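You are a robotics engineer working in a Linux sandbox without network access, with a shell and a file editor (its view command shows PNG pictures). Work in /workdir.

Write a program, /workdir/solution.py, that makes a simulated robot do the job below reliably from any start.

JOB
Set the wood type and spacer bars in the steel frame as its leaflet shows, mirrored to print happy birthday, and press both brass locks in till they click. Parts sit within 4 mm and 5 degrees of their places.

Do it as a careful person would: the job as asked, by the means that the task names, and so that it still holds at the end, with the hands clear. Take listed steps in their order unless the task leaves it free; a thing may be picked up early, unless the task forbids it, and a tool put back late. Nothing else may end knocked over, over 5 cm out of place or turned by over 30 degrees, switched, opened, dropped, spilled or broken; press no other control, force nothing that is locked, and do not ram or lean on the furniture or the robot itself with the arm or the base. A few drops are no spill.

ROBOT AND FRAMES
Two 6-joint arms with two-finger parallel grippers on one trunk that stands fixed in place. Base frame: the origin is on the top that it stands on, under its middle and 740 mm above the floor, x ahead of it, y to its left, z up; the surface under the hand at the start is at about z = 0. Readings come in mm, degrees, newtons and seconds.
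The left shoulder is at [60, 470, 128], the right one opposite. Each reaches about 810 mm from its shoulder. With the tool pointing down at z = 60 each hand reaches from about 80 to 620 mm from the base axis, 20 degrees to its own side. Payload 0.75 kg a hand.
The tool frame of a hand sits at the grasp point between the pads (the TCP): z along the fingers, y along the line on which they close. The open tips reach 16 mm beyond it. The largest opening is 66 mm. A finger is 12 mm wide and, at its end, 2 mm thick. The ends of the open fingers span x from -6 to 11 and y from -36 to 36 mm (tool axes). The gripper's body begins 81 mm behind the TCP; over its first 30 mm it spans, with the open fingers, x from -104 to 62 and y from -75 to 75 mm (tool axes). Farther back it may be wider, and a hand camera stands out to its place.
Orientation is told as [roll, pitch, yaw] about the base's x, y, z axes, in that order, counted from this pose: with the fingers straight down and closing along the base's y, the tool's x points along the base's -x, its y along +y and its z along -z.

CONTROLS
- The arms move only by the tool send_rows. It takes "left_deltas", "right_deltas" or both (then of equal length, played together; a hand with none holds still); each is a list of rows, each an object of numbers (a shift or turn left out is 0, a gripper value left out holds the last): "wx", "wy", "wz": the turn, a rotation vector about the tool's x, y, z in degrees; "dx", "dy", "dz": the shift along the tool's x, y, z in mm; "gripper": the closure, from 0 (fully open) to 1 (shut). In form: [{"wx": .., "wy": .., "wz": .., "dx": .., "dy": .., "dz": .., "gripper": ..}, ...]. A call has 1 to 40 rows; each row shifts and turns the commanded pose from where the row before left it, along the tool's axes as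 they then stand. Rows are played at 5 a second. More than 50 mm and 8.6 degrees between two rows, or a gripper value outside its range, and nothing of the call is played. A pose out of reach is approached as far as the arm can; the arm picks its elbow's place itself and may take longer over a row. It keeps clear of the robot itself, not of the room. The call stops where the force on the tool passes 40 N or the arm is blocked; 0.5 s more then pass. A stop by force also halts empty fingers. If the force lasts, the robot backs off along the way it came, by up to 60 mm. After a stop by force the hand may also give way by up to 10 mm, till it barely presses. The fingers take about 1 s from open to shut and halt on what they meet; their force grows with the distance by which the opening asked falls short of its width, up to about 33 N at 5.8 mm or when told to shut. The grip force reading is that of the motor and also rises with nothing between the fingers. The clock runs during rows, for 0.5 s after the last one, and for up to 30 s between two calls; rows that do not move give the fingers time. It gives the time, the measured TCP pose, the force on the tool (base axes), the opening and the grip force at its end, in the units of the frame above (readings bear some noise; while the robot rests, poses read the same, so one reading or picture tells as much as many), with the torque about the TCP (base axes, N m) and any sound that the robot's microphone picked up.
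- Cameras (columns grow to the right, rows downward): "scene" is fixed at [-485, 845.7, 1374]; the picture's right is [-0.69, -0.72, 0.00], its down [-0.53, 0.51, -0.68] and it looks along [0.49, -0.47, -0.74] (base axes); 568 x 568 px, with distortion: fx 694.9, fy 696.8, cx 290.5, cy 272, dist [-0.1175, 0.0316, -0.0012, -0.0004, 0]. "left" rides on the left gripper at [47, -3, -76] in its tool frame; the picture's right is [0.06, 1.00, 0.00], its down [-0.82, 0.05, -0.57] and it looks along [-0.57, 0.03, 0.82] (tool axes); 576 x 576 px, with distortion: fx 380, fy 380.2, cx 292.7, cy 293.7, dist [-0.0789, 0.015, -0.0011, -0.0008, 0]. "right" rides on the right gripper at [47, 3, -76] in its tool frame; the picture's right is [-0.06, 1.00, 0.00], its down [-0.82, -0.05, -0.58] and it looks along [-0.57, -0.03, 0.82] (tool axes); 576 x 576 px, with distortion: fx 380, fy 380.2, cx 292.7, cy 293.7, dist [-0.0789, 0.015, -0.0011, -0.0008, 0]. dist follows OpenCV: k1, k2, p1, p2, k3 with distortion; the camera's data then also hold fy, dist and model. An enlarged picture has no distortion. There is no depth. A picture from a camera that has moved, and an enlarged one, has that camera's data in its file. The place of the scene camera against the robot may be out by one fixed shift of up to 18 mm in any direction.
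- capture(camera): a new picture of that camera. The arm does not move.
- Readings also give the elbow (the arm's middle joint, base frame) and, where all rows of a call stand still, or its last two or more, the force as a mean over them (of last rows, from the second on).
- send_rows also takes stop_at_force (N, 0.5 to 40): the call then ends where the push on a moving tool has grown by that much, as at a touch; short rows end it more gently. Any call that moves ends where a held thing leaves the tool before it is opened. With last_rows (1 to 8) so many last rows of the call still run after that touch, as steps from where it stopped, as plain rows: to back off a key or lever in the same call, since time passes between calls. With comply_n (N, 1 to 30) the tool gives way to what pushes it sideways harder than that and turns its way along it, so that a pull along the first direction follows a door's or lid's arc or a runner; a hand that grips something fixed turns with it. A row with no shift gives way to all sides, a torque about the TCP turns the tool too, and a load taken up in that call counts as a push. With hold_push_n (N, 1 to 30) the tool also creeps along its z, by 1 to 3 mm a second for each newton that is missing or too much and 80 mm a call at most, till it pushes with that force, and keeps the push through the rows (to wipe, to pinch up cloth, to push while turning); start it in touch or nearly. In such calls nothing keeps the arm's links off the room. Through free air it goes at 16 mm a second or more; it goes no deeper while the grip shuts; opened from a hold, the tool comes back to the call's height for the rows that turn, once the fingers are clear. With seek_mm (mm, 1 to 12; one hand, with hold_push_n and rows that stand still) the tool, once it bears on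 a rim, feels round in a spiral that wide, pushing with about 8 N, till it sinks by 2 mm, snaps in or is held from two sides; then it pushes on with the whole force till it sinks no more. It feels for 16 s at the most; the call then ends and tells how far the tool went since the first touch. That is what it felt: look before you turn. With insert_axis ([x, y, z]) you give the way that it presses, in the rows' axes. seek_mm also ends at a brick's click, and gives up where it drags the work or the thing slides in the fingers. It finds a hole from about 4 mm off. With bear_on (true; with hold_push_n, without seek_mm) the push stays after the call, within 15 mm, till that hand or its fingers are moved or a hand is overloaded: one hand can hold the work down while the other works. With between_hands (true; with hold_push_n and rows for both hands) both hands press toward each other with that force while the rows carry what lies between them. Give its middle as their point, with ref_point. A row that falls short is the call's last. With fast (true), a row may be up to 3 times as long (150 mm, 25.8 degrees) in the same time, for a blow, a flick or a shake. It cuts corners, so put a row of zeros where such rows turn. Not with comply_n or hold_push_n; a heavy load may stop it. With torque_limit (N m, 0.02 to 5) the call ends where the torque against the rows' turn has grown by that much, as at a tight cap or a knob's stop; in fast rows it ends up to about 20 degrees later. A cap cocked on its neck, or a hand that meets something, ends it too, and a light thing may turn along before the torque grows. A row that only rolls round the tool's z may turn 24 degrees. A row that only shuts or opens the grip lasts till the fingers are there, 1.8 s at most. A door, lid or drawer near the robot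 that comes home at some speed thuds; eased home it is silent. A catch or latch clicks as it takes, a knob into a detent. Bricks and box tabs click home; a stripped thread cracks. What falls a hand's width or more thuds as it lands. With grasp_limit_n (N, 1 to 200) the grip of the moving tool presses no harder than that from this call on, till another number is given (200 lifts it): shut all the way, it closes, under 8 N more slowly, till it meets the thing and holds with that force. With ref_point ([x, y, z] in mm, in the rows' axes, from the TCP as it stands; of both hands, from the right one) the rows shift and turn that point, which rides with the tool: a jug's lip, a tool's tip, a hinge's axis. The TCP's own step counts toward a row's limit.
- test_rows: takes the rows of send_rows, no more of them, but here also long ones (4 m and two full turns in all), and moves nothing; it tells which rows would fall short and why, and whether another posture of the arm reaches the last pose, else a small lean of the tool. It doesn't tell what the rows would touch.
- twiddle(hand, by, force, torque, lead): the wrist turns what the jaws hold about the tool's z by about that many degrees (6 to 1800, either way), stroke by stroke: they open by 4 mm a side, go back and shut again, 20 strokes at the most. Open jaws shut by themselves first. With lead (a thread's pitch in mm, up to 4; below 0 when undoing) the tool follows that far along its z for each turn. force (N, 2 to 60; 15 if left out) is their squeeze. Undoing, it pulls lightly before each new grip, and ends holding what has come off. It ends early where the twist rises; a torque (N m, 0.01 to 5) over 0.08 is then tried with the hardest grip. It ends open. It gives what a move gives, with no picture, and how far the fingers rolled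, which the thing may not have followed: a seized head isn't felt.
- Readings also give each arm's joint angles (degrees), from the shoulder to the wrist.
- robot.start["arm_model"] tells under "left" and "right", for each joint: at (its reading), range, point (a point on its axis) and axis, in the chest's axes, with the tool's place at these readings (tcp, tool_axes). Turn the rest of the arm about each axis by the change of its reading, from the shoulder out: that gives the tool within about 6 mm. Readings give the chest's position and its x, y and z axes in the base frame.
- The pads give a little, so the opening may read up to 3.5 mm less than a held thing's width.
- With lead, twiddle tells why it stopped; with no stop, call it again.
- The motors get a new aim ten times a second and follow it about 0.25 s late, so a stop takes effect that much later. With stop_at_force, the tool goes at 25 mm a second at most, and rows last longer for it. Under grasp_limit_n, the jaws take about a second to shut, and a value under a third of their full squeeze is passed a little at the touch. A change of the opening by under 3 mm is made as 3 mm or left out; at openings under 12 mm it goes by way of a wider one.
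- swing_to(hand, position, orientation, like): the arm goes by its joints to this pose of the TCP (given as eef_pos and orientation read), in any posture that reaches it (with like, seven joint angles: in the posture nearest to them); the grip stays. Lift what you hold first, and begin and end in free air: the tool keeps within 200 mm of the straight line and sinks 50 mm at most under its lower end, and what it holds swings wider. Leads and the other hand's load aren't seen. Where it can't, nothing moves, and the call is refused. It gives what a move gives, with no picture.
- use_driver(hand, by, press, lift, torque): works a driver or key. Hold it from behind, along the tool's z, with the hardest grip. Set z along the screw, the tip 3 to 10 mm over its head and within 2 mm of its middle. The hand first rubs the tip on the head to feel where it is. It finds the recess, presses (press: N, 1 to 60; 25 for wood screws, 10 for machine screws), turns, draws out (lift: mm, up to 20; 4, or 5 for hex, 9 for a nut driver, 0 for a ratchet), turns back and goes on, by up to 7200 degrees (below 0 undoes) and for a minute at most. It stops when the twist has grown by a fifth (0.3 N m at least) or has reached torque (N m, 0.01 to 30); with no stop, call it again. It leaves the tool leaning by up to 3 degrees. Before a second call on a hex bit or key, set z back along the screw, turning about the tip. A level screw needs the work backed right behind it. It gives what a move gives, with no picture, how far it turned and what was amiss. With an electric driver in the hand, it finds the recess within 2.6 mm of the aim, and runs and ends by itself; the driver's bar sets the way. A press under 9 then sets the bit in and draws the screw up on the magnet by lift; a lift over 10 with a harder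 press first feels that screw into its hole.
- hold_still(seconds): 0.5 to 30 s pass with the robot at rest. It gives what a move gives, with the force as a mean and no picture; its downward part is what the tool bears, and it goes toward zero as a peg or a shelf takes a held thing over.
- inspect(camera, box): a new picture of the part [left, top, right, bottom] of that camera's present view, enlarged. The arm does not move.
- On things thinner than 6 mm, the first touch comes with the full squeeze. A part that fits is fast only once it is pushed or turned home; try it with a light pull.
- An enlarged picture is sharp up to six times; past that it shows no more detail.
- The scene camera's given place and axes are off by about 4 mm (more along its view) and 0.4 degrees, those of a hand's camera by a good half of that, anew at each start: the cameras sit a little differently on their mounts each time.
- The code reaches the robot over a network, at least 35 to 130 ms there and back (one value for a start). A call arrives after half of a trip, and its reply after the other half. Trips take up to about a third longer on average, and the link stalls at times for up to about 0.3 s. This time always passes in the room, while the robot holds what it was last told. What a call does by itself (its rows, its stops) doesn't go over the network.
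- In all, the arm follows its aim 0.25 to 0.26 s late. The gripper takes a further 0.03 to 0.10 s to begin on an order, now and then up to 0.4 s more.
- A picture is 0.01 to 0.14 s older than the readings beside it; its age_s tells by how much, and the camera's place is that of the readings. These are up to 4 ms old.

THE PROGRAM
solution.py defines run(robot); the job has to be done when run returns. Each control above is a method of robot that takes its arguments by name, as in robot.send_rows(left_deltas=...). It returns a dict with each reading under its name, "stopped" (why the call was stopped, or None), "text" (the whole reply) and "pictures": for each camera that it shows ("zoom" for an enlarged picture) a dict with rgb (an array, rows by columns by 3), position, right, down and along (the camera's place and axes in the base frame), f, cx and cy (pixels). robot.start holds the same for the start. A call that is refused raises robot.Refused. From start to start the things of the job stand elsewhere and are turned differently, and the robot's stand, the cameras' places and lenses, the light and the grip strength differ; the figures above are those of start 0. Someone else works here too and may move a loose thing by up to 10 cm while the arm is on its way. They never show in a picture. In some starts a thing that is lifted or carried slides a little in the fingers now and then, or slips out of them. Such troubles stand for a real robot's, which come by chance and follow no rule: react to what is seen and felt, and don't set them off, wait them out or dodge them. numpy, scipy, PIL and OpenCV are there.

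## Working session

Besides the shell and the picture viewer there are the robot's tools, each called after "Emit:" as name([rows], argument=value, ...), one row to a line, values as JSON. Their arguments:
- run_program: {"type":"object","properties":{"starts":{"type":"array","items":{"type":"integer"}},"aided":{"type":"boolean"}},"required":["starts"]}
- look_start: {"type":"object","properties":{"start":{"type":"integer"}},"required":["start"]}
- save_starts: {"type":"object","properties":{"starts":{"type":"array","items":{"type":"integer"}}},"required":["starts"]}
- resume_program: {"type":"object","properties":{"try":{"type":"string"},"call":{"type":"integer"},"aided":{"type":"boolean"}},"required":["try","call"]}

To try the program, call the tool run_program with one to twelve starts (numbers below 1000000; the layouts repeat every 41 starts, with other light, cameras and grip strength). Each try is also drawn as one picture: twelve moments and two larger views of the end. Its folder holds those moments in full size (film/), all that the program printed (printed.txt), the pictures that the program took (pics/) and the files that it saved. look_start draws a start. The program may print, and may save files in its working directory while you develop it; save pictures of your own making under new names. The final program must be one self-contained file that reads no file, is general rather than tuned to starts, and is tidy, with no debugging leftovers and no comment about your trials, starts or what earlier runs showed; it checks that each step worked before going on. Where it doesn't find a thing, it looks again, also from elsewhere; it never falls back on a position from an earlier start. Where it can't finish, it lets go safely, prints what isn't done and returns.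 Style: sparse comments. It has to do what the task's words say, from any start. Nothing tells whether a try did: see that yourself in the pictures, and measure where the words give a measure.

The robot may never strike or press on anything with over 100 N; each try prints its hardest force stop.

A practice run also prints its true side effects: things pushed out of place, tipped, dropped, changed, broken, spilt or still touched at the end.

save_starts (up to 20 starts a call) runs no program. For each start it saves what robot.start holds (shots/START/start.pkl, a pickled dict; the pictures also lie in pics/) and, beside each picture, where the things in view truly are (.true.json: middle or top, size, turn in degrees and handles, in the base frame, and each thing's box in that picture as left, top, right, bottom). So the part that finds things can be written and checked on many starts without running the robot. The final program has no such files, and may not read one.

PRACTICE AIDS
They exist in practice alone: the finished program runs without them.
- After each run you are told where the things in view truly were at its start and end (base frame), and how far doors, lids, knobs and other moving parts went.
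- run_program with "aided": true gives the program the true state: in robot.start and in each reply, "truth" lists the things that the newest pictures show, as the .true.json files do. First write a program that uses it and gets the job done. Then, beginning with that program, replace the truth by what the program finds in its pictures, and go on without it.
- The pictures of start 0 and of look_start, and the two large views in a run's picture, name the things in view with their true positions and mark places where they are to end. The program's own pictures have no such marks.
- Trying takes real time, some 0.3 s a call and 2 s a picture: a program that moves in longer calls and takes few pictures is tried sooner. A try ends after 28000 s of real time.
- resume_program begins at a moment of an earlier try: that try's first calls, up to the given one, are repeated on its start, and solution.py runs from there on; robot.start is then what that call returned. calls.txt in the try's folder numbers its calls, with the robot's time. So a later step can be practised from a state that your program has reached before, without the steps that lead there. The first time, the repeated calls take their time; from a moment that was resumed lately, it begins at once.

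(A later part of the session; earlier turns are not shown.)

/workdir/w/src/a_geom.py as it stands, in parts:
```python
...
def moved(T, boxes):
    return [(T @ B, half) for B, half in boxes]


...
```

Emit:
run_program(starts=[1,2,3,5,11,13,16,22,25,30,37,38])

```text
start 1: the program ran to its end; ended at 2544 s after 971 calls; force stops 0; side effects: none; picture: runs/023_start1/film.png
truly, at the start (base frame, mm): steel type frame middle [325.0, 0.0, 17.0], turned -90.0 degrees; flower block middle [495.0, 111.0, 21.0], turned -96.0 degrees; letter h block middle [226.0, -286.0, 21.0], turned 58.0 degrees; letter a block middle [255.0, 411.0, 17.0], turned -177.0 degrees; letter p block middle [444.0, -205.0, 21.0], turned 153.0 degrees; letter p block middle [233.0, 332.0, 21.0], turned 84.0 degrees; letter y block middle [166.0, -175.0, 10.0], turned 174.0 degrees; flower block middle [469.0, 200.0, 21.0], turned 30.0 degrees; letter b block middle [285.0, -256.0, 21.0], turned -129.0 degrees; letter i block middle [502.0, -135.0, 21.0], turned 64.0 degrees; letter r block middle [488.0, -55.0, 21.0], turned 51.0 degrees; letter t block middle [117.0, 185.0, 12.0], turned -66.0 degrees; letter h block middle [439.0, -124.0, 21.0], turned -89.0 degrees; letter d block middle [198.0, 393.0, 21.0], turned 34.0 degrees; letter a block middle [302.0, -313.0, 21.0], turned 102.0 degrees; letter y block middle [344.0, 288.0, 21.0], turned 15.0 degrees
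truly, at the end (base frame, mm): steel type frame middle [326.0, -1.0, 17.0], turned -90.0 degrees; flower block middle [359.0, -69.0, 25.0], turned -90.0 degrees; letter h block middle [308.0, 3.0, 25.0], turned -90.0 degrees; letter a block middle [308.0, 48.0, 25.0], turned -90.0 degrees; letter p block middle [359.0, 22.0, 25.0], turned -90.0 degrees; letter p block middle [359.0, 2.0, 25.0], turned -90.0 degrees; letter y block middle [307.0, 70.0, 25.0], turned -90.0 degrees; flower block middle [358.0, 66.0, 25.0], turned -90.0 degrees; letter b block middle [308.0, -73.0, 25.0], turned -90.0 degrees; letter i block middle [308.0, -56.0, 25.0], turned 90.0 degrees; letter r block middle [308.0, -39.0, 25.0], turned -90.0 degrees; letter t block middle [308.0, -18.0, 25.0], turned -90.0 degrees; letter h block middle [359.0, -43.0, 25.0], turned 90.0 degrees; letter d block middle [308.0, 25.0, 25.0], turned -90.0 degrees; letter a block middle [359.0, -20.0, 25.0], turned -90.0 degrees; letter y block middle [359.0, 42.0, 25.0], turned -90.0 degrees
  STOP 259 stopped in row 8 (right hand): the held thing left the tool; the commanded pose is now the measured one
Trying again: the R slipped out of the hand
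Trying again: the lock does not go down
Trying again: the lock does not go down
  STOP 573 stopped in row 6 (right hand): the held thing left the tool; the commanded pose is now the measured one
Trying again: the lock slipped out of the hand
  STOP 784 stopped in row 9 (right hand): the held thing left the tool; the commanded pose is now the measured one
Trying again: the lock slipped out of the hand
== step 21 call 964 t 2525.8 cpu 277
DONE t 2544.3

start 2: the program ran to its end; ended at 1372 s after 572 calls; force stops 0; side effects: none; picture: runs/023_start2/film.png
truly, at the start (base frame, mm): steel type frame middle [325.0, 50.0, 17.0], turned -90.0 degrees; flower block middle [476.0, 151.0, 21.0], turned 120.0 degrees; letter h block middle [159.0, -131.0, 11.0], turned -161.0 degrees; letter a block middle [74.0, 222.0, 12.0], turned 3.0 degrees; letter p block middle [339.0, -178.0, 21.0], turned -101.0 degrees; letter p block middle [234.0, 432.0, 21.0], turned -66.0 degrees; letter y block middle [230.0, -95.0, 21.0], turned -5.0 degrees; flower block middle [500.0, 237.0, 21.0], turned -168.0 degrees; letter b block middle [237.0, -328.0, 21.0], turned -143.0 degrees; letter i block middle [425.0, 430.0, 21.0], turned -175.0 degrees; letter r block middle [408.0, -329.0, 21.0], turned 130.0 degrees; letter t block middle [193.0, 371.0, 21.0], turned 132.0 degrees; letter h block middle [339.0, -259.0, 21.0], turned -81.0 degrees; letter d block middle [243.0, 314.0, 21.0], turned 148.0 degrees; letter a block middle [306.0, -338.0, 21.0], turned 110.0 degrees; letter y block middle [342.0, 204.0, 21.0], turned 50.0 degrees
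truly, at the end (base frame, mm): steel type frame middle [326.0, 49.0, 17.0], turned -90.0 degrees; letter h block middle [307.0, 53.0, 25.0], turned 90.0 degrees; letter a block middle [307.0, 99.0, 25.0], turned -90.0 degrees; letter p block middle [358.0, 72.0, 25.0], turned -90.0 degrees; letter p block middle [358.0, 52.0, 25.0], turned -90.0 degrees; letter y block middle [307.0, 121.0, 25.0], turned -90.0 degrees; flower block middle [358.0, 116.0, 25.0], turned 90.0 degrees; letter b block middle [307.0, -22.0, 25.0], turned -90.0 degrees; letter r block middle [307.0, 11.0, 25.0], turned -90.0 degrees; letter t block middle [307.0, 32.0, 25.0], turned -90.0 degrees; letter d block middle [307.0, 76.0, 25.0], turned -90.0 degrees; letter a block middle [358.0, 30.0, 25.0], turned -90.0 degrees; letter y block middle [358.0, 92.0, 25.0], turned -90.0 degrees; spacer bar middle [384.0, 49.0, 21.0], turned 90.0 degrees; spacer bar middle [333.0, 49.0, 21.0], turned 90.0 degrees; spacer bar middle [282.0, 49.0, 21.0], turned 90.0 degrees
  STOP 510 stopped in row 7 (right hand): the held thing left the tool; the commanded pose is now the measured one
Trying again: the lock slipped out of the hand
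== step 21 call 566 t 1358.6 cpu 196
DONE t 1372.0

start 3: the program ran to its end; ended at 1411 s after 585 calls; force stops 0; side effects: type lock1 is still touched; picture: runs/023_start3/film.png
truly, at the start (base frame, mm): steel type frame middle [325.0, 50.0, 17.0], turned -90.0 degrees; flower block middle [498.0, -8.0, 21.0], turned 167.0 degrees; letter h block middle [287.0, -338.0, 21.0], turned 7.0 degrees; letter a block middle [93.0, 312.0, 12.0], turned -119.0 degrees; letter p block middle [424.0, -147.0, 21.0], turned 178.0 degrees; letter p block middle [200.0, -30.0, 21.0], turned 87.0 degrees; letter y block middle [247.0, -221.0, 21.0], turned -91.0 degrees; flower block middle [368.0, 427.0, 21.0], turned 3.0 degrees; letter b block middle [165.0, -179.0, 11.0], turned -33.0 degrees; letter i block middle [500.0, -72.0, 21.0], turned 20.0 degrees; letter r block middle [528.0, -225.0, 21.0], turned 13.0 degrees; letter t block middle [183.0, 363.0, 18.0], turned -53.0 degrees; letter h block middle [492.0, 78.0, 21.0], turned 27.0 degrees; letter d block middle [281.0, 385.0, 21.0], turned 85.0 degrees; letter a block middle [257.0, -178.0, 21.0], turned -49.0 degrees; letter y block middle [315.0, 264.0, 21.0], turned 121.0 degrees
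truly, at the end (base frame, mm): steel type frame middle [326.0, 49.0, 17.0], turned -90.0 degrees; flower block middle [358.0, 116.0, 25.0], turned 90.0 degrees; letter h block middle [307.0, 54.0, 25.0], turned -91.0 degrees; letter a block middle [358.0, 30.0, 25.0], turned -90.0 degrees; letter p block middle [358.0, 52.0, 25.0], turned -90.0 degrees; letter p block middle [358.0, 72.0, 25.0], turned -90.0 degrees; letter y block middle [358.0, 92.0, 25.0], turned -90.0 degrees; letter b block middle [307.0, -22.0, 25.0], turned -90.0 degrees; letter i block middle [291.0, -5.0, 25.0], turned 90.0 degrees; letter r block middle [307.0, 12.0, 25.0], turned -91.0 degrees; letter t block middle [307.0, 33.0, 25.0], turned -91.0 degrees; letter h block middle [358.0, 7.0, 25.0], turned -90.0 degrees; letter d block middle [307.0, 76.0, 25.0], turned -91.0 degrees; letter a block middle [307.0, 99.0, 25.0], turned -91.0 degrees; letter y block middle [307.0, 121.0, 25.0], turned -91.0 degrees; spacer bar middle [276.0, 46.0, 40.0], turned 106.0 degrees
Trying again: something is in the hand's way
Trying again: something is in the hand's way
Trying again: the I does not go down
Trying again: the I does not go down
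Trying again: the lock does not go down
Trying again: the lock does not go down
Trying again: the lock does not go down
Trying again: the lock does not go down
== step 19 call 581 t 1405.3 cpu 189
<run_path>.Failure: the lock does not go down

start 5: the program ran to its end; ended at 337 s after 136 calls; force stops 0; side effects: type p1 is still touched; picture: runs/023_start5/film.png
truly, at the start (base frame, mm): steel type frame middle [325.0, -50.0, 17.0], turned -90.0 degrees; flower block middle [521.0, 204.0, 21.0], turned -146.0 degrees; letter h block middle [294.0, -448.0, 21.0], turned -100.0 degrees; letter a block middle [199.0, 259.0, 21.0], turned -91.0 degrees; letter p block middle [488.0, -377.0, 21.0], turned -1.0 degrees; letter p block middle [293.0, 311.0, 21.0], turned 39.0 degrees; letter y block middle [161.0, -261.0, 12.0], turned -132.0 degrees; flower block middle [392.0, 375.0, 14.0], turned 80.0 degrees; letter b block middle [250.0, -226.0, 21.0], turned -166.0 degrees; letter i block middle [490.0, -88.0, 21.0], turned -125.0 degrees; letter r block middle [329.0, -395.0, 21.0], turned 170.0 degrees; letter t block middle [229.0, 337.0, 21.0], turned -147.0 degrees; letter h block middle [463.0, -284.0, 21.0], turned 106.0 degrees; letter d block middle [153.0, 159.0, 12.0], turned -20.0 degrees; letter a block middle [85.0, -57.0, 12.0], turned -106.0 degrees; letter y block middle [437.0, 308.0, 21.0], turned -82.0 degrees
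truly, at the end (base frame, mm): steel type frame middle [325.0, -50.0, 17.0], turned -90.0 degrees; flower block middle [349.0, -118.0, 25.0], turned -90.0 degrees; letter h block middle [347.0, -93.0, 25.0], turned 90.0 degrees; letter a block middle [349.0, -70.0, 25.0], turned -90.0 degrees; letter p block middle [487.0, -377.0, 78.0], turned -1.0 degrees; letter y block middle [161.0, -261.0, 12.0], turned -132.0 degrees; flower block middle [392.0, 375.0, 14.0], turned 80.0 degrees; letter b block middle [250.0, -226.0, 21.0], turned -166.0 degrees; letter i block middle [490.0, -88.0, 21.0], turned -125.0 degrees; letter r block middle [329.0, -395.0, 21.0], turned 170.0 degrees; letter h block middle [463.0, -284.0, 21.0], turned 106.0 degrees; letter d block middle [153.0, 159.0, 12.0], turned -20.0 degrees; letter a block middle [85.0, -57.0, 12.0], turned -106.0 degrees; letter y block middle [437.0, 308.0, 21.0], turned -82.0 degrees; spacer bar middle [383.0, -51.0, 21.0], turned -90.0 degrees; spacer bar middle [457.0, 190.0, 17.0], turned -90.0 degrees
  STOP 79 stopped in row 22 (left hand): the held thing left the tool; the commanded pose is now the measured one
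  SOUND 79 heard thud
Trying again: the flower slipped out of the hand
Trying again: no clear way for the arm
Trying again: no clear way for the arm
Trying again: no clear way for the arm
Trying again: no clear way for the arm
Trying again: no clear way for the arm
== step 4 call 136 t 337.0 cpu 118
<run_path>.Failure: no clear way for the arm

start 11: the program ran to its end; ended at 1255 s after 511 calls; force stops 0; side effects: none; picture: runs/023_start11/film.png
truly, at the start (base frame, mm): steel type frame middle [275.0, 0.0, 17.0], turned -90.0 degrees; flower block middle [321.0, 352.0, 21.0], turned 85.0 degrees; letter h block middle [19.0, -101.0, 12.0], turned 170.0 degrees; letter a block middle [188.0, 241.0, 21.0], turned 83.0 degrees; letter p block middle [422.0, -66.0, 21.0], turned -70.0 degrees; letter p block middle [218.0, 291.0, 21.0], turned -142.0 degrees; letter y block middle [186.0, -382.0, 21.0], turned 1.0 degrees; flower block middle [276.0, 411.0, 17.0], turned -178.0 degrees; letter b block middle [161.0, -243.0, 21.0], turned 73.0 degrees; letter i block middle [461.0, 221.0, 21.0], turned -9.0 degrees; letter r block middle [447.0, -174.0, 21.0], turned -23.0 degrees; letter t block middle [233.0, 375.0, 21.0], turned -160.0 degrees; letter h block middle [273.0, -226.0, 21.0], turned -179.0 degrees; letter d block middle [130.0, 194.0, 17.0], turned -80.0 degrees; letter a block middle [197.0, -329.0, 21.0], turned -86.0 degrees; letter y block middle [271.0, 342.0, 21.0], turned -2.0 degrees
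truly, at the end (base frame, mm): steel type frame middle [276.0, 0.0, 17.0], turned -90.0 degrees; flower block middle [308.0, -68.0, 25.0], turned -90.0 degrees; letter h block middle [308.0, -43.0, 25.0], turned 90.0 degrees; letter a block middle [257.0, 48.0, 25.0], turned -90.0 degrees; letter p block middle [308.0, 2.0, 25.0], turned -90.0 degrees; letter p block middle [308.0, 22.0, 25.0], turned -90.0 degrees; letter y block middle [308.0, 42.0, 25.0], turned -90.0 degrees; flower block middle [308.0, 66.0, 25.0], turned -90.0 degrees; letter b block middle [257.0, -72.0, 25.0], turned -90.0 degrees; letter i block middle [257.0, -55.0, 25.0], turned -90.0 degrees; letter r block middle [257.0, -38.0, 25.0], turned -90.0 degrees; letter t block middle [257.0, -18.0, 25.0], turned -90.0 degrees; letter h block middle [257.0, 3.0, 25.0], turned 90.0 degrees; letter d block middle [257.0, 25.0, 25.0], turned -90.0 degrees; letter a block middle [308.0, -20.0, 25.0], turned -90.0 degrees; letter y block middle [257.0, 70.0, 25.0], turned -90.0 degrees
== step 21 call 502 t 1232.7 cpu 203
DONE t 1254.7

start 13: the program ran to its end; ended at 1699 s after 3344 calls; force stops 0; side effects: none; picture: runs/023_start13/film.png
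truly, at the start (base frame, mm): steel type frame middle [325.0, -50.0, 17.0], turned -90.0 degrees; flower block middle [322.0, 163.0, 21.0], turned -94.0 degrees; letter h block middle [235.0, -185.0, 21.0], turned 156.0 degrees; letter a block middle [227.0, 254.0, 21.0], turned 123.0 degrees; letter p block middle [384.0, -267.0, 21.0], turned 7.0 degrees; letter p block middle [311.0, 114.0, 21.0], turned 78.0 degrees; letter y block middle [271.0, -383.0, 21.0], turned 137.0 degrees; flower block middle [322.0, 279.0, 21.0], turned -93.0 degrees; letter b block middle [276.0, -318.0, 21.0], turned -167.0 degrees; letter i block middle [503.0, 261.0, 21.0], turned -170.0 degrees; letter r block middle [336.0, -417.0, 21.0], turned -2.0 degrees; letter t block middle [186.0, 359.0, 17.0], turned -144.0 degrees; letter h block middle [469.0, -146.0, 21.0], turned -124.0 degrees; letter a block middle [199.0, -458.0, 18.0], turned -24.0 degrees; letter y block middle [365.0, 100.0, 21.0], turned 158.0 degrees; spacer bar middle [394.0, 274.0, 17.0], turned -97.0 degrees
truly, at the end (base frame, mm): steel type frame middle [325.0, -51.0, 17.0], turned -90.0 degrees; flower block middle [358.0, -119.0, 25.0], turned 90.0 degrees; letter h block middle [298.0, -48.0, 25.0], turned 90.0 degrees; letter a block middle [358.0, -70.0, 25.0], turned -90.0 degrees; letter p block middle [358.0, -29.0, 25.0], turned -90.0 degrees; letter p block middle [358.0, -49.0, 25.0], turned -90.0 degrees; letter y block middle [358.0, -8.0, 25.0], turned -90.0 degrees; flower block middle [358.0, 16.0, 25.0], turned 90.0 degrees; letter b block middle [295.0, -122.0, 25.0], turned -90.0 degrees; letter i block middle [298.0, -106.0, 25.0], turned -90.0 degrees; letter r block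 middle [298.0, -89.0, 25.0], turned -90.0 degrees; letter t block middle [299.0, -69.0, 25.0], turned -90.0 degrees; letter h block middle [358.0, -93.0, 25.0], turned -90.0 degrees; letter d block middle [299.0, -26.0, 25.0], turned -90.0 degrees; letter a block middle [199.0, -459.0, 18.0], turned -23.0 degrees; letter y block middle [365.0, 100.0, 21.0], turned 159.0 degrees
Trying again: something is in the hand's way
== step 15 call 773 t 888.4 cpu 233
<run_path>.Failure: no A could be found and taken

start 16: the program ran to its end; ended at 1976 s after 780 calls; force stops 0; side effects: none; picture: runs/023_start16/film.png
truly, at the start (base frame, mm): steel type frame middle [325.0, -50.0, 17.0], turned -90.0 degrees; flower block middle [510.0, 223.0, 21.0], turned -29.0 degrees; letter h block middle [101.0, -271.0, 12.0], turned 118.0 degrees; letter a block middle [309.0, 325.0, 21.0], turned -92.0 degrees; letter p block middle [352.0, -419.0, 21.0], turned 146.0 degrees; letter p block middle [149.0, 256.0, 12.0], turned 36.0 degrees; letter y block middle [201.0, -277.0, 21.0], turned -2.0 degrees; flower block middle [502.0, 149.0, 21.0], turned -144.0 degrees; letter b block middle [40.0, -98.0, 12.0], turned 126.0 degrees; letter i block middle [503.0, -29.0, 21.0], turned -133.0 degrees; letter r block middle [494.0, -366.0, 21.0], turned 158.0 degrees; letter t block middle [261.0, 301.0, 21.0], turned 176.0 degrees; letter h block middle [487.0, -106.0, 21.0], turned 31.0 degrees; letter d block middle [110.0, 162.0, 12.0], turned 13.0 degrees; letter a block middle [281.0, -419.0, 21.0], turned -25.0 degrees; letter y block middle [329.0, 196.0, 21.0], turned 25.0 degrees
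truly, at the end (base frame, mm): steel type frame middle [332.0, -103.0, 17.0], turned -73.0 degrees; flower block middle [343.0, -29.0, 25.0], turned -73.0 degrees; letter h block middle [376.0, -133.0, 25.0], turned 107.0 degrees; letter a block middle [300.0, -61.0, 25.0], turned -73.0 degrees; letter p block middle [357.0, -71.0, 25.0], turned -73.0 degrees; letter p block middle [362.0, -91.0, 25.0], turned -73.0 degrees; letter y block middle [351.0, -52.0, 25.0], turned -73.0 degrees; flower block middle [383.0, -157.0, 25.0], turned 107.0 degrees; letter b block middle [325.0, -180.0, 25.0], turned -73.0 degrees; letter i block middle [320.0, -164.0, 25.0], turned -73.0 degrees; letter r block middle [316.0, -148.0, 25.0], turned -73.0 degrees; letter t block middle [313.0, -128.0, 25.0], turned -73.0 degrees; letter h block middle [313.0, -104.0, 25.0], turned 106.0 degrees; letter d block middle [307.0, -83.0, 25.0], turned -73.0 degrees; letter a block middle [369.0, -111.0, 25.0], turned -73.0 degrees; letter y block middle [294.0, -40.0, 25.0], turned -73.0 degrees
Trying again: the frame is not where it was
== step 18 call 433 t 1058.8 cpu 168
<run_path>.Failure: no lock could be found and taken

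start 22: the program ran to its end; ended at 470 s after 190 calls; force stops 0; side effects: type flower1 is still touched; picture: runs/023_start22/film.png
truly, at the start (base frame, mm): steel type frame middle [325.0, 50.0, 17.0], turned -90.0 degrees; flower block middle [541.0, 337.0, 18.0], turned 113.0 degrees; letter h block middle [301.0, -265.0, 21.0], turned -6.0 degrees; letter a block middle [138.0, 353.0, 12.0], turned -64.0 degrees; letter p block middle [377.0, -195.0, 21.0], turned 154.0 degrees; letter p block middle [302.0, -100.0, 21.0], turned 161.0 degrees; letter y block middle [213.0, -76.0, 21.0], turned 142.0 degrees; flower block middle [495.0, 208.0, 21.0], turned 172.0 degrees; letter b block middle [249.0, -363.0, 17.0], turned 177.0 degrees; letter i block middle [378.0, 308.0, 21.0], turned 170.0 degrees; letter r block middle [540.0, -259.0, 18.0], turned -95.0 degrees; letter t block middle [202.0, 444.0, 21.0], turned 111.0 degrees; letter h block middle [348.0, -286.0, 21.0], turned -101.0 degrees; letter a block middle [154.0, -49.0, 12.0], turned 100.0 degrees; letter y block middle [492.0, 144.0, 21.0], turned -65.0 degrees; spacer bar middle [436.0, 308.0, 17.0], turned 94.0 degrees
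truly, at the end (base frame, mm): steel type frame middle [325.0, 50.0, 17.0], turned -90.0 degrees; flower block middle [541.0, 337.0, 79.0], turned 114.0 degrees; letter h block middle [347.0, 7.0, 25.0], turned -90.0 degrees; letter a block middle [138.0, 353.0, 12.0], turned -64.0 degrees; letter p block middle [339.0, 73.0, 25.0], turned -82.0 degrees; letter p block middle [338.0, 53.0, 25.0], turned -82.0 degrees; letter y block middle [346.0, 95.0, 25.0], turned -87.0 degrees; flower block middle [347.0, -18.0, 25.0], turned 90.0 degrees; letter b block middle [249.0, -363.0, 17.0], turned 178.0 degrees; letter r block middle [540.0, -259.0, 18.0], turned -93.0 degrees; letter t block middle [202.0, 444.0, 21.0], turned 112.0 degrees; letter h block middle [348.0, -286.0, 21.0], turned -101.0 degrees; letter d block middle [149.0, 246.0, 12.0], turned -22.0 degrees; letter a block middle [347.0, 30.0, 25.0], turned -90.0 degrees; letter y block middle [492.0, 144.0, 21.0], turned -65.0 degrees; spacer bar middle [436.0, 308.0, 17.0], turned 94.0 degrees
Trying again: no clear way for the arm
Trying again: no clear way for the arm
Trying again: no clear way for the arm
Trying again: no clear way for the arm
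Trying again: no clear way for the arm
Trying again: no clear way for the arm
Trying again: no clear way for the arm
Trying again: no clear way for the arm
== step 7 call 190 t 470.3 cpu 119
<run_path>.Failure: no clear way for the arm

start 25: the program ran to its end; ended at 988 s after 420 calls; force stops 0; side effects: type r1 is still touched; picture: runs/023_start25/film.png
truly, at the start (base frame, mm): steel type frame middle [325.0, 0.0, 17.0], turned -90.0 degrees; flower block middle [413.0, 187.0, 21.0], turned 6.0 degrees; letter h block middle [259.0, -141.0, 21.0], turned 83.0 degrees; letter a block middle [170.0, 204.0, 12.0], turned -157.0 degrees; letter p block middle [505.0, -357.0, 21.0], turned 146.0 degrees; letter p block middle [220.0, 317.0, 21.0], turned -162.0 degrees; letter y block middle [298.0, -216.0, 21.0], turned 141.0 degrees; flower block middle [336.0, 361.0, 21.0], turned -157.0 degrees; letter b block middle [185.0, -186.0, 19.0], turned 131.0 degrees; letter i block middle [499.0, 12.0, 21.0], turned 114.0 degrees; letter r block middle [478.0, -53.0, 21.0], turned -1.0 degrees; letter t block middle [278.0, 191.0, 21.0], turned 10.0 degrees; letter h block middle [468.0, -294.0, 21.0], turned 57.0 degrees; letter d block middle [231.0, 380.0, 21.0], turned -20.0 degrees; letter a block middle [210.0, -394.0, 21.0], turned 53.0 degrees; letter y block middle [515.0, 291.0, 21.0], turned 141.0 degrees
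truly, at the end (base frame, mm): steel type frame middle [325.0, -1.0, 17.0], turned -90.0 degrees; flower block middle [358.0, -68.0, 25.0], turned -90.0 degrees; letter h block middle [259.0, -141.0, 21.0], turned 83.0 degrees; letter a block middle [358.0, -20.0, 25.0], turned -90.0 degrees; letter p block middle [358.0, 2.0, 25.0], turned -90.0 degrees; letter p block middle [358.0, 22.0, 25.0], turned -90.0 degrees; letter y block middle [298.0, -216.0, 21.0], turned 141.0 degrees; flower block middle [358.0, 66.0, 25.0], turned -90.0 degrees; letter b block middle [288.0, -71.0, 25.0], turned -89.0 degrees; letter i block middle [303.0, -32.0, 19.0], turned 56.0 degrees; letter r block middle [299.0, -35.0, 36.0], turned -90.0 degrees; letter t block middle [278.0, 191.0, 21.0], turned 10.0 degrees; letter h block middle [358.0, -43.0, 25.0], turned 90.0 degrees; letter d block middle [231.0, 380.0, 21.0], turned -20.0 degrees; letter a block middle [210.0, -394.0, 21.0], turned 53.0 degrees; letter y block middle [358.0, 42.0, 25.0], turned -90.0 degrees
Trying again: the I does not go down
Trying again: the I does not go down
Trying again: the I does not go down
Trying again: the I does not go down
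Trying again: the I does not go down
Trying again: the I does not go down
Trying again: the R does not go down
Trying again: the R does not go down
== step 11 call 403 t 947.4 cpu 168
<run_path>.Failure: the R does not go down

start 30: the program ran to its end; ended at 1757 s after 695 calls; force stops 0; side effects: none; picture: runs/023_start30/film.png
truly, at the start (base frame, mm): steel type frame middle [325.0, 0.0, 17.0], turned -90.0 degrees; flower block middle [329.0, 268.0, 21.0], turned -119.0 degrees; letter h block middle [272.0, -272.0, 21.0], turned -175.0 degrees; letter a block middle [281.0, 200.0, 21.0], turned -51.0 degrees; letter p block middle [499.0, -11.0, 21.0], turned -97.0 degrees; letter p block middle [178.0, 337.0, 16.0], turned 90.0 degrees; letter y block middle [165.0, -200.0, 10.0], turned -27.0 degrees; flower block middle [345.0, 159.0, 21.0], turned 85.0 degrees; letter b block middle [172.0, -158.0, 11.0], turned 180.0 degrees; letter i block middle [403.0, 352.0, 21.0], turned 6.0 degrees; letter r block middle [502.0, -173.0, 21.0], turned -77.0 degrees; letter t block middle [280.0, 409.0, 18.0], turned -22.0 degrees; letter h block middle [430.0, -371.0, 21.0], turned 155.0 degrees; letter d block middle [96.0, 249.0, 12.0], turned -127.0 degrees; letter a block middle [261.0, -383.0, 21.0], turned -53.0 degrees; letter y block middle [468.0, 51.0, 21.0], turned -2.0 degrees
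truly, at the end (base frame, mm): steel type frame middle [326.0, 0.0, 17.0], turned -90.0 degrees; flower block middle [358.0, -68.0, 25.0], turned 90.0 degrees; letter h block middle [308.0, 3.0, 25.0], turned 90.0 degrees; letter a block middle [359.0, -19.0, 25.0], turned -90.0 degrees; letter p block middle [359.0, 2.0, 25.0], turned -90.0 degrees; letter p block middle [359.0, 22.0, 25.0], turned -90.0 degrees; letter y block middle [308.0, 71.0, 25.0], turned -90.0 degrees; flower block middle [359.0, 67.0, 25.0], turned -90.0 degrees; letter b block middle [307.0, -71.0, 25.0], turned -90.0 degrees; letter i block middle [307.0, -55.0, 25.0], turned 90.0 degrees; letter r block middle [308.0, -38.0, 25.0], turned -90.0 degrees; letter t block middle [308.0, -18.0, 25.0], turned -90.0 degrees; letter h block middle [358.0, -42.0, 25.0], turned 90.0 degrees; letter d block middle [308.0, 25.0, 25.0], turned -90.0 degrees; letter a block middle [308.0, 48.0, 25.0], turned -90.0 degrees; letter y block middle [359.0, 43.0, 25.0], turned -90.0 degrees
Trying again: the lock does not go down
Trying again: the lock does not go down
== step 21 call 688 t 1738.3 cpu 238
DONE t 1756.7

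start 37: the program ran to its end; ended at 1209 s after 502 calls; force stops 0; side effects: none; picture: runs/023_start37/film.png
truly, at the start (base frame, mm): steel type frame middle [275.0, 0.0, 17.0], turned -90.0 degrees; flower block middle [286.0, 226.0, 21.0], turned -89.0 degrees; letter h block middle [250.0, -316.0, 21.0], turned 53.0 degrees; letter a block middle [248.0, 318.0, 21.0], turned -45.0 degrees; letter p block middle [286.0, -261.0, 21.0], turned -88.0 degrees; letter p block middle [44.0, 224.0, 12.0], turned 62.0 degrees; letter y block middle [132.0, -158.0, 17.0], turned -94.0 degrees; flower block middle [372.0, 373.0, 21.0], turned -92.0 degrees; letter b block middle [42.0, -198.0, 12.0], turned 71.0 degrees; letter i block middle [296.0, 399.0, 21.0], turned -44.0 degrees; letter r block middle [454.0, -204.0, 21.0], turned 99.0 degrees; letter t block middle [90.0, 273.0, 12.0], turned -67.0 degrees; letter h block middle [391.0, -244.0, 21.0], turned -31.0 degrees; letter d block middle [132.0, 186.0, 17.0], turned 90.0 degrees; letter a block middle [225.0, -368.0, 21.0], turned -48.0 degrees; letter y block middle [330.0, 126.0, 21.0], turned 80.0 degrees
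truly, at the end (base frame, mm): steel type frame middle [275.0, -1.0, 17.0], turned -90.0 degrees; flower block middle [308.0, 66.0, 25.0], turned 90.0 degrees; letter h block middle [308.0, -44.0, 25.0], turned -90.0 degrees; letter a block middle [248.0, 318.0, 21.0], turned -45.0 degrees; letter p block middle [308.0, 1.0, 25.0], turned -90.0 degrees; letter p block middle [308.0, 21.0, 25.0], turned -90.0 degrees; letter y block middle [308.0, 41.0, 25.0], turned -90.0 degrees; flower block middle [308.0, -69.0, 25.0], turned 90.0 degrees; letter b block middle [247.0, -73.0, 25.0], turned -90.0 degrees; letter i block middle [251.0, -56.0, 25.0], turned 90.0 degrees; letter r block middle [249.0, -39.0, 25.0], turned -90.0 degrees; letter t block middle [249.0, -19.0, 25.0], turned -90.0 degrees; letter h block middle [249.0, 2.0, 25.0], turned -90.0 degrees; letter d block middle [248.0, 24.0, 25.0], turned -90.0 degrees; letter a block middle [308.0, -21.0, 25.0], turned -90.0 degrees; letter y block middle [330.0, 126.0, 21.0], turned 80.0 degrees
  STOP 318 stopped in row 5 (left hand): the held thing left the tool; the commanded pose is now the measured one
Trying again: the T slipped out of the hand
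== step 15 call 385 t 899.0 cpu 174
<run_path>.Failure: no A could be found and taken

start 38: the program ran to its end; ended at 1239 s after 504 calls; force stops 0; side effects: none; picture: runs/023_start38/film.png
truly, at the start (base frame, mm): steel type frame middle [325.0, -50.0, 17.0], turned -90.0 degrees; flower block middle [466.0, 243.0, 21.0], turned -163.0 degrees; letter h block middle [283.0, -368.0, 21.0], turned 120.0 degrees; letter a block middle [66.0, 282.0, 12.0], turned 102.0 degrees; letter p block middle [511.0, -321.0, 21.0], turned -115.0 degrees; letter p block middle [272.0, 239.0, 21.0], turned 83.0 degrees; letter y block middle [125.0, -253.0, 12.0], turned -149.0 degrees; flower block middle [340.0, 348.0, 21.0], turned -50.0 degrees; letter b block middle [221.0, -394.0, 21.0], turned 120.0 degrees; letter i block middle [505.0, 157.0, 21.0], turned -154.0 degrees; letter r block middle [496.0, -257.0, 21.0], turned -130.0 degrees; letter t block middle [241.0, 291.0, 21.0], turned -136.0 degrees; letter h block middle [481.0, -401.0, 21.0], turned -61.0 degrees; letter d block middle [274.0, 372.0, 11.0], turned -78.0 degrees; letter a block middle [62.0, -108.0, 12.0], turned 134.0 degrees; letter y block middle [545.0, 225.0, 17.0], turned 57.0 degrees
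truly, at the end (base frame, mm): steel type frame middle [326.0, -50.0, 17.0], turned -90.0 degrees; flower block middle [358.0, 16.0, 25.0], turned -90.0 degrees; letter h block middle [307.0, -47.0, 25.0], turned 90.0 degrees; letter a block middle [307.0, -1.0, 25.0], turned -90.0 degrees; letter p block middle [358.0, -28.0, 25.0], turned -90.0 degrees; letter p block middle [358.0, -48.0, 25.0], turned -90.0 degrees; letter y block middle [358.0, -8.0, 25.0], turned -90.0 degrees; flower block middle [358.0, -118.0, 25.0], turned 90.0 degrees; letter b block middle [307.0, -122.0, 25.0], turned -90.0 degrees; letter i block middle [307.0, -105.0, 25.0], turned 90.0 degrees; letter r block middle [307.0, -88.0, 25.0], turned -90.0 degrees; letter t block middle [307.0, -67.0, 25.0], turned -90.0 degrees; letter h block middle [358.0, -93.0, 25.0], turned -90.0 degrees; letter d block middle [307.0, -24.0, 25.0], turned -90.0 degrees; letter a block middle [358.0, -70.0, 25.0], turned -90.0 degrees; letter y block middle [307.0, 21.0, 25.0], turned -90.0 degrees
== step 21 call 496 t 1222.1 cpu 175
DONE t 1239.2
```

```bash
cd /workdir
sed -n '/== step 9/,/== step 11/p' runs/023_start3/log.txt | cut -c1-170 | head -70
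```

```text
== step 9 call 224 t 556.8 cpu 118
  [226] sight F [318.1  44.8   8.9  -0.    0.1  -0.7] None
      [-0.1  0.   0.   0.   0.   0. ] push 3.5 [-2.5, 0.6, 0.0]
  [232] sight F [318.4  44.7   9.3  -0.    0.   -0.7] None
      [-0.  -0.3 -0.1  0.1 -0.4 -0.1] bar 0.69 n124 free 0.77 [ 0.  -0.4  0.5  0.9 -1.7  0.3]
  [237] inspect H_@[157, -183, 11] 129/46 -> B_@[157, -183, 11] 125/3
  [241] inspect B_@[157, -183, 11] 125/3 -> B_@[158, -182, 11] 129/52
  [247] pick right True open 32.9/34.0 tilt -1 q [ 71.  -4. 123.   2.  58. 100.] rest [ 346.6 -172.6   19.5]
  [255] inspect B_@[347, -173, 20] 129/0 -> B_@[347, -172, 20] 168/67
Trying again: something is in the hand's way
== step 9 call 260 t 633.7 cpu 128
  [262] inspect B_@[347, -172, 20] 168/67 -> B_@[347, -171, 20] 159/63
  [268] pick right True open 32.9/34.0 tilt -45 q [ 54.  -2. 133. -65.  13.  81.] rest [ 321.6 -122.6   19. ]
  [276] inspect B@[322, -123, 19] 159/0 -> B@[322, -122, 20] 238/95
  [279] pick right True open 32.9/34.0 tilt 25 q [45. 32. 73. 20. 89. 39.] 
  [281] sight F [318.7  44.8   8.2  -0.   -0.1  -1. ] G [0.3 0.5 0. ] pad [ 0.1 -0.3  4.9] q0.84
      [-1.4  5.6  2.5 -0.2  0.1  0. ] (0, 6, 2.5, 0)
      [-0.  -0.5  2.3  0.3  0.   0.1] (0, -3, 2, 0)
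      [ 0.8 -0.   0.9  0.3 -0.2 -0.2] (0, -2, -2.5, 0)
  [287] sight F [319.   44.5   8.6  -0.1  -0.4  -0.9] None
      [-9.1 -0.   0.1 -0.  -0.  -0.2] B 0.82 n113 free 0.86 [ 0.2 -0.4  1.7 -2.  -0.9  0. ]
== step 10 call 287 t 700.9 cpu 135
  [289] inspect I@[493, -81, 20] 126/51 -> I@[493, -80, 21] 191/76
  [292] pick right True open 32.9/34.0 tilt 25 q [  46.   32.   73.  -11.   49. -150.] 
  [294] sight F [318.6  44.4   8.3   0.   -0.1  -1. ] G [ 0. -0.  1.] pad [ 0.1 -0.4  4.8] q0.78
      [-0.8  6.9  3.3  0.4 -0.3  0.3] (0, 6.027060174708808, 2.5, 0)
      [-1.   2.9  8.8  1.2 -0.5  0.5] (0, -3, 2, 0)
      [-1.1  4.2  7.2  1.6 -0.9  0.5] (0, -2, -2.5, 0)
Trying again: the I does not go down
== step 10 call 299 t 735.5 cpu 138
  [301] sight F [318.9  44.3   8.2  -0.   -0.1  -1. ] G [ 0.3 -0.2  1.2] pad [ 0.1 -0.4  4.7] q0.77
      [ 0.   8.8  6.   0.5 -0.1  0.2] (0, 6.027060174708808, 2.5, 0)
      [-1.   3.1  6.9  0.9 -0.3 -0. ] (0, -3, 2, 0)
      [-1.5  4.3  6.1  1.3 -0.4  0.1] (0, -2, -2.5, 0)
Trying again: the I does not go down
== step 10 call 306 t 747.9 cpu 138
  [308] sight F [318.9  44.1   8.1  -0.   -0.   -1. ] G [ 0.7 -0.2  1.3] pad [ 0.1 -0.4  4.6] q0.79
      [-2.1  6.3  5.2  0.1 -0.1  0.5] (0, 6.027060174708808, 2.5, 0)
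      [ 0.4  2.4  9.6  1.3 -0.4 -0.1] (0, -3, 2, 0)
      [-6.7  6.   4.9  1.1 -0.4  0.6] (0, -2, -2.5, 0)
  [315] sight F [318.9  44.1   8.   -0.   -0.1  -0.9] None
      [-20.6   8.7   0.    0.    0.    3.3] I 0.72 n82 free 0.85 [ 0.6 -0.5  3.5 -1.7 -2.5 -0.1]
== step 11 call 315 t 763.7 cpu 139
```

```bash
cd /workdir; sed -n '/== step 9/,/== step 11/p' runs/023_start25/log.txt | cut -c1-170 | head -50
```

```text
== step 9 call 214 t 523.1 cpu 126
  [216] sight F [327.9  -2.5   9.1   0.3   0.1  -0.6] None
      [-0.1  0.   0.   0.   0.   0. ] push 3.5 [-1.7, 0.2, 0.9]
  [221] sight F [328.   -2.7   9.1   0.1   0.1  -0.7] None
      [ 0.2 -0.8 -0.1  0.  -0.4  0. ] bar 0.74 n124 free 0.83 [-0.3 -0.7  0.8  1.7 -1.7  0.4]
  [226] inspect B@[188, -189, 17] 224/69 -> B@[188, -187, 16] 244/98
  [230] pick right True open 33.0/34.0 tilt -1 q [ 72. -13. 134. -12.  43. 121.] rest [ 382.5 -193.    19. ]
  [238] inspect B@[382, -193, 19] 244/0 -> B@[382, -192, 20] 270/108
  [241] pick right True open 33.0/34.0 tilt 32 q [ 40.   1. 122.   7.  25. 167.] 
  [243] sight F [329.3  -3.6   9.1  -0.   -0.1  -0.8] G [-0.1  6.6  0.5] pad [ 0.1 -1.6  3.8] q0.77
      [-0.2  4.9  0.1 -0.3 -0.2  0.3] (0, 6, 2.5, 0)
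      [-2.4  0.2  3.   0.4 -0.   0.3] (0, -3, 2, 0)
      [-2.1  0.4  0.2  0.4 -0.3  0.2] (0, -2, -2.5, 0)
  [250] sight F [329.2  -3.7   8.7  -0.    0.   -0.8] None
      [-12.2   0.1  -0.1  -0.1  -0.   -0. ] B 0.85 n148 free 0.85 [ 0.  -0.   0.1 -0.1 -0.1  0. ]
== step 10 call 250 t 605.3 cpu 134
  [252] inspect I@[503, 7, 19] 165/66 -> I@[504, 7, 21] 173/69
  [256] pick right True open 10.9/12.0 tilt -30 q [ 52.  48.  47. -16.  60.  32.] rest [ 382.5 -193.    19. ]
  [265] inspect I@[382, -193, 19] 173/0 -> I@[382, -192, 20] 162/65
  [268] pick right True open 33.0/34.0 tilt 25 q [29. 21. 91. 25. 76. 66.] 
  [270] sight F [329.7  -3.8   8.8   0.   -0.1  -0.8] G [0.4 0.5 0.5] pad [ 0.1 -0.3  2.4] q0.78
      [ 0.1  8.7  7.7  0.9 -0.2 -0. ] (0, 6.1305676069274, 2.5, 0)
      [-1.9  3.8  9.5  1.4 -0.3 -0.4] (0, -3, 2, 0)
      [-2.6  4.6  7.9  1.4 -0.3 -0.3] (0, -2, -2.5, 0)
Trying again: the I does not go down
== step 10 call 275 t 668.1 cpu 138
  [277] sight F [329.3  -3.8   9.    0.   -0.2  -0.9] G [0.8 0.4 0.7] pad [ 0.  -0.3  2.4] q0.74
      [ 0.2  7.7  7.5  0.7 -0.1 -0.3] (0, 6.1305676069274, 2.5, 0)
      [-2.   3.1 10.   1.2 -0.4  0.1] (0, -3, 2, 0)
      [-3.8  4.9  7.5  1.3 -0.5 -0. ] (0, -2, -2.5, 0)
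Trying again: the I does not go down
== step 10 call 282 t 680.0 cpu 139
  [284] sight F [329.5  -3.7   9.    0.   -0.1  -0.9] G [1.2 0.3 0.9] pad [-0.  -0.4  2.3] q0.76
      [ 0.6  7.3  5.2  0.3 -0.2 -0.1] (0, 6.1305676069274, 2.5, 0)
      [-0.7  3.4 10.1  1.4 -0.4 -0.1] (0, -3, 2, 0)
      [-1.3  5.5  8.   1.7 -0.4 -0. ] (0, -2, -2.5, 0)
Trying again: the I does not go down
== step 10 call 289 t 691.9 cpu 139
  [296] inspect I@[382, -193, 19] 162/0 -> I@[384, -194, 20] 159/64
  [299] pick right True open 33.0/34.0 tilt 26 q [ 42.  36.  65.  -2. 104.  -5.] 
  [301] sight F [329.5  -3.6   9.1   0.   -0.1  -0.8] G [0.3 0.5 0.5] pad [ 0.1 -0.8  5.3] q0.75
      [ 1.7  7.6  4.7  0.1 -0.3 -0.1] (0, 6.1305676069274, 2.5, 0)
      [ 0.8  2.   9.1  1.3 -0.6 -0.2] (0, -3, 2, 0)
      [ 0.2  3.6  7.6  1.3 -0.6 -0.1] (0, -2, -2.5, 0)
Trying again: the I does not go down
== step 10 call 306 t 733.7 cpu 144
  [308] sight F [329.3  -3.8   8.9   0.   -0.2  -0.9] G [0.8 0.7 0.8] pad [ 0.1 -0.7  5.2] q0.78
      [-0.1  6.8  5.1  0.3  0.  -0.3] (0, 6.1305676069274, 2.5, 0)
      [ 0.   2.1  8.6  1.1 -0.2 -0.3] (0, -3, 2, 0)
      [-0.5  4.1  5.8  1.3 -0.3 -0.4] (0, -2, -2.5, 0)
```

```bash
cd /workdir; sed -n '/== step 3/,/== step 7/p' runs/023_start22/log.txt | cut -c1-150 | head -50; echo ......;  sed -n '/== step 17/,/== step 18/p' runs/023_start3/log.txt | cut -c1-150 | head -70
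```

```text
== step 3 call 104 t 247.4 cpu 77
  [108] inspect A@[158, -46, 9] 218/87 -> A@[159, -47, 9] 230/92
  [114] pick right True open 32.7/34.0 tilt -15 q [ 74.  12. 104.   7.  53. -32.] rest [ 281.7 -187.9   19. ]
  [122] inspect A@[282, -188, 19] 230/0 -> A@[282, -187, 19] 224/90
  [125] pick right True open 32.7/34.0 tilt 25 q [54. 23. 88. -4. 95. -8.] 
  [127] sight F [328.7  51.6   8.8  -0.   -0.1  -0.2] G [-0.5  0.  -0.2] pad [0.1 0.  2.9] q0.75
      [ 1.3  7.9  3.5  0.2 -0.1 -0.2] (0, 6.426490585146723, 2.5, 0)
      [ 0.3  0.9  4.3  0.7 -0.3 -0.2] (0, -3, 2, 0)
      [-0.2  0.5  0.5  0.5 -0.2  0.1] (0, -2, -2.5, 0)
  [133] sight F [329.7  52.    9.5   0.2  -0.   -0.1] None
      [-10.4   0.1   0.   -0.    0.    0. ] A 0.79 n109 free 0.81 [ 0.  -0.2 -0.1 -1.5 -0.1  0. ]
== step 4 call 133 t 312.9 cpu 86
  [135] inspect P@[306, -98, 20] 185/74 -> P@[306, -98, 20] 209/84
  [138] pick right True open 32.7/34.0 tilt 25 q [ 69.  20.  93. -28.  70. -84.] 
  [140] sight F [328.7  51.9   8.9  -0.   -0.2  -0.1] G [0.1 1.6 0.1] pad [-0.1 -0.8  3.5] q0.77
      [-0.6  7.8  4.2  0.2 -0.  -0.1] (0, 6.141889864942627, 2.5, 0)
      [-3.2  2.1  5.9  0.8 -0.2  0.1] (0, -3, 2, 0)
      [-2.8  2.7  4.5  0.9 -0.5  0.3] (0, -2, -2.5, 0)
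  [146] sight F [328.8  51.9   8.8  -0.   -0.1  -0.1] None
      [-13.3   3.1   0.1  -0.   -0.    0.7] P 0.81 n99 free 0.88 [ 0.2 -0.5  1.8 -2.3 -1.1 -0.3]
== step 5 call 146 t 349.5 cpu 91
  [148] inspect P@[381, -193, 18] 135/54 -> P@[381, -193, 20] 218/87
  [151] pick right True open 32.7/34.0 tilt 25 q [ 54.  13. 103. -29.  63. -91.] 
  [153] sight F [328.6  51.8   9.   -0.1  -0.2  -0.2] G [ 0.4 -0.6 -0.4] pad [-0.1 -1.6  4.5] q0.76
      [-0.3  9.6  3.5  0.1  0.1  0.1] (0, 9.468280458228882, 2.5, 0)
      [-2.6  2.   4.2  0.7 -0.  -0.1] (0, -3, 2, 0)
      [-2.8  3.6  3.5  1.  -0.2  0.2] (0, -2, -2.5, 0)
  [159] sight F [328.9  51.7   8.8  -0.    0.   -0.1] None
      [-13.2   5.    0.   -0.   -0.    1.7] P 0.43 n97 free 0.85 [-0.2  1.   1.2 -1.4 -0.7  5.3]
== step 6 call 159 t 384.9 cpu 95
  [161] inspect Y@[217, -74, 21] 197/79 -> Y@[217, -74, 20] 202/81
  [165] pick right True open 32.7/34.0 tilt -0 q [ 69.  17.  93.  -1.  71. -76.] rest [ 281.7 -162.9   19. ]
  [172] inspect Y@[282, -163, 19] 202/0 -> Y@[282, -162, 20] 185/74
  [175] pick right True open 32.7/34.0 tilt 25 q [53. 27. 82.  2. 97.  5.] 
  [177] sight F [328.8  51.8   8.9  -0.   -0.1  -0.1] G [ 0.3 -0.8  0.6] pad [-0.  -0.6  4.3] q0.68
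      [-0.2 11.5  4.5 -0.1  0.   0. ] (0, 11.953330090918364, 2.5, 0)
      [-1.   1.2  4.2  0.8 -0.2  0. ] (0, -3, 2, 0)
      [-1.3  2.2  3.6  0.8 -0.2  0.1] (0, -2, -2.5, 0)
  [183] sight F [329.2  51.7   8.7   0.   -0.1  -0.1] None
      [-10.1   2.2   0.    0.   -0.    2.8] Y 0.76 n74 free 0.84 [ 0.4  0.4  1.5  2.4 -3.   0.3]
== step 7 call 183 t 447.5 cpu 103
......
== step 17 call 434 t 1057.7 cpu 168
  [436] sight F [319.   44.2   8.5   0.    0.1  -0.7] None
      [-0.5  0.   0.   0.   0.   0. ] push 3.5 [-2.1, 0.5, -1.3]
      [-0.7  0.   0.   0.   0.   0. ] push 3.5 [-0.4, -0.8, -0.6]
      [-0.6  0.   0.   0.   0.   0. ] push 3.5 [-2.5, 2.0, -1.5]
      [-0.7  0.   0.   0.   0.   0. ] push 3.5 [-1.9, 0.5, -1.0]
      [-0.8  0.   0.   0.   0.   0. ] push 3.5 [-2.6, -0.7, -0.3]
      [-1.1  0.   0.   0.   0.   0. ] push 3.5 [-1.9, -1.6, 0.2]
      [-1.  0.  0.  0.  0.  0.] push 3.5 [-3.5, 3.0, -0.4]
      [-1.3  0.   0.   0.   0.   0. ] push 3.5 [-1.0, -0.9, -0.5]
      [-1.1  0.   0.   0.   0.   0. ] push 6.5 [-2.1, -1.7, -0.2]
  [449] sight F [318.6  44.2   8.6  -0.    0.   -0.7] None
      [ 2.3  1.3  0.1 -0.1 -0.1  2.1] Y 0.60 n65 free 0.78 [-0.8 -1.   3.5 -0.3 -0.8 -0.9]
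      [ 0.2  0.7 -0.   0.  -0.1  0.7] A 0.72 n89 free 0.78 [ 0.1  0.1  0.1  1.1 -0.5 -0.1]
      [-0.1  0.5  0.1 -0.1 -0.2  0.3] D 0.83 n123 free 0.86 [-0.  -0.1  0.4 -0.8 -0.5 -0.1]
      [-0.2  0.3  0.1 -0.  -0.2 -0. ] H 0.75 n143 free 0.77 [-0.3  0.1  1.1 -0.4 -0.6 -0. ]
      [-0.  -0.1  0.1  0.  -0.1 -0.3] T 0.73 n97 free 0.73 [ 0.1  0.  -0.5  0.5 -0.6  0.2]
      [-0.2  5.7  0.1  0.  -0.2  0.1] R 0.54 n89 free 0.57 [-0.1  0.4  0.5  0.9 -0.9  0.1]
      [-0.7  7.1  0.   0.  -0.1  0.5] I 0.49 n79 free 0.50 [-0.2  0.6  0.9  0.3 -0.6  0.2]
      [-0.   0.2  0.  -0.  -0.1 -0.1] B 0.76 n141 free 0.76 [ 0.   0.   0.1 -0.1 -0.4  0.1]
  [451] inspect bar@[396, 281, 17] 415/166 -> bar@[396, 282, 18] 392/157
  [454] pick left True open 15.9/17.0 tilt 25 q [ 42.  24.  87. -19.  88. -46.] 
  [456] sight F [319.5  43.7   8.9  -0.   -0.   -0.7] G [-0.3 -0.9  0. ] pad [ 0.5 30.1  6. ] q0.73
      [-3.   1.1 31.6  7.5 -0.1  0.2] (-4, 3, 30, 8)
      [-2.9  0.9 26.7  7.6  0.   0.1] (-4, 4, 24, 8)
      [-0.1  1.6 25.9  7.7  0.2 -0.2] (1.5, 4, 24, 8)
      [ 0.6  1.3 17.5  7.5 -0.1 -0.2] (1, 4, 14, 8)
      [ 1.6 -2.7 17.9  7.5 -0.  -0.1] (1, -2.5, 14, 8)
  [464] sight F [319.   43.7   8.6  -0.   -0.1  -0.9] None
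      [-0.7 -2.8  0.  -0.  -0.  -0.3] bar 0.32 n93 free 0.60 [  1.5  -0.1   3.7  -0.1 -10.8   0. ]
== step 18 call 464 t 1143.4 cpu 172
```

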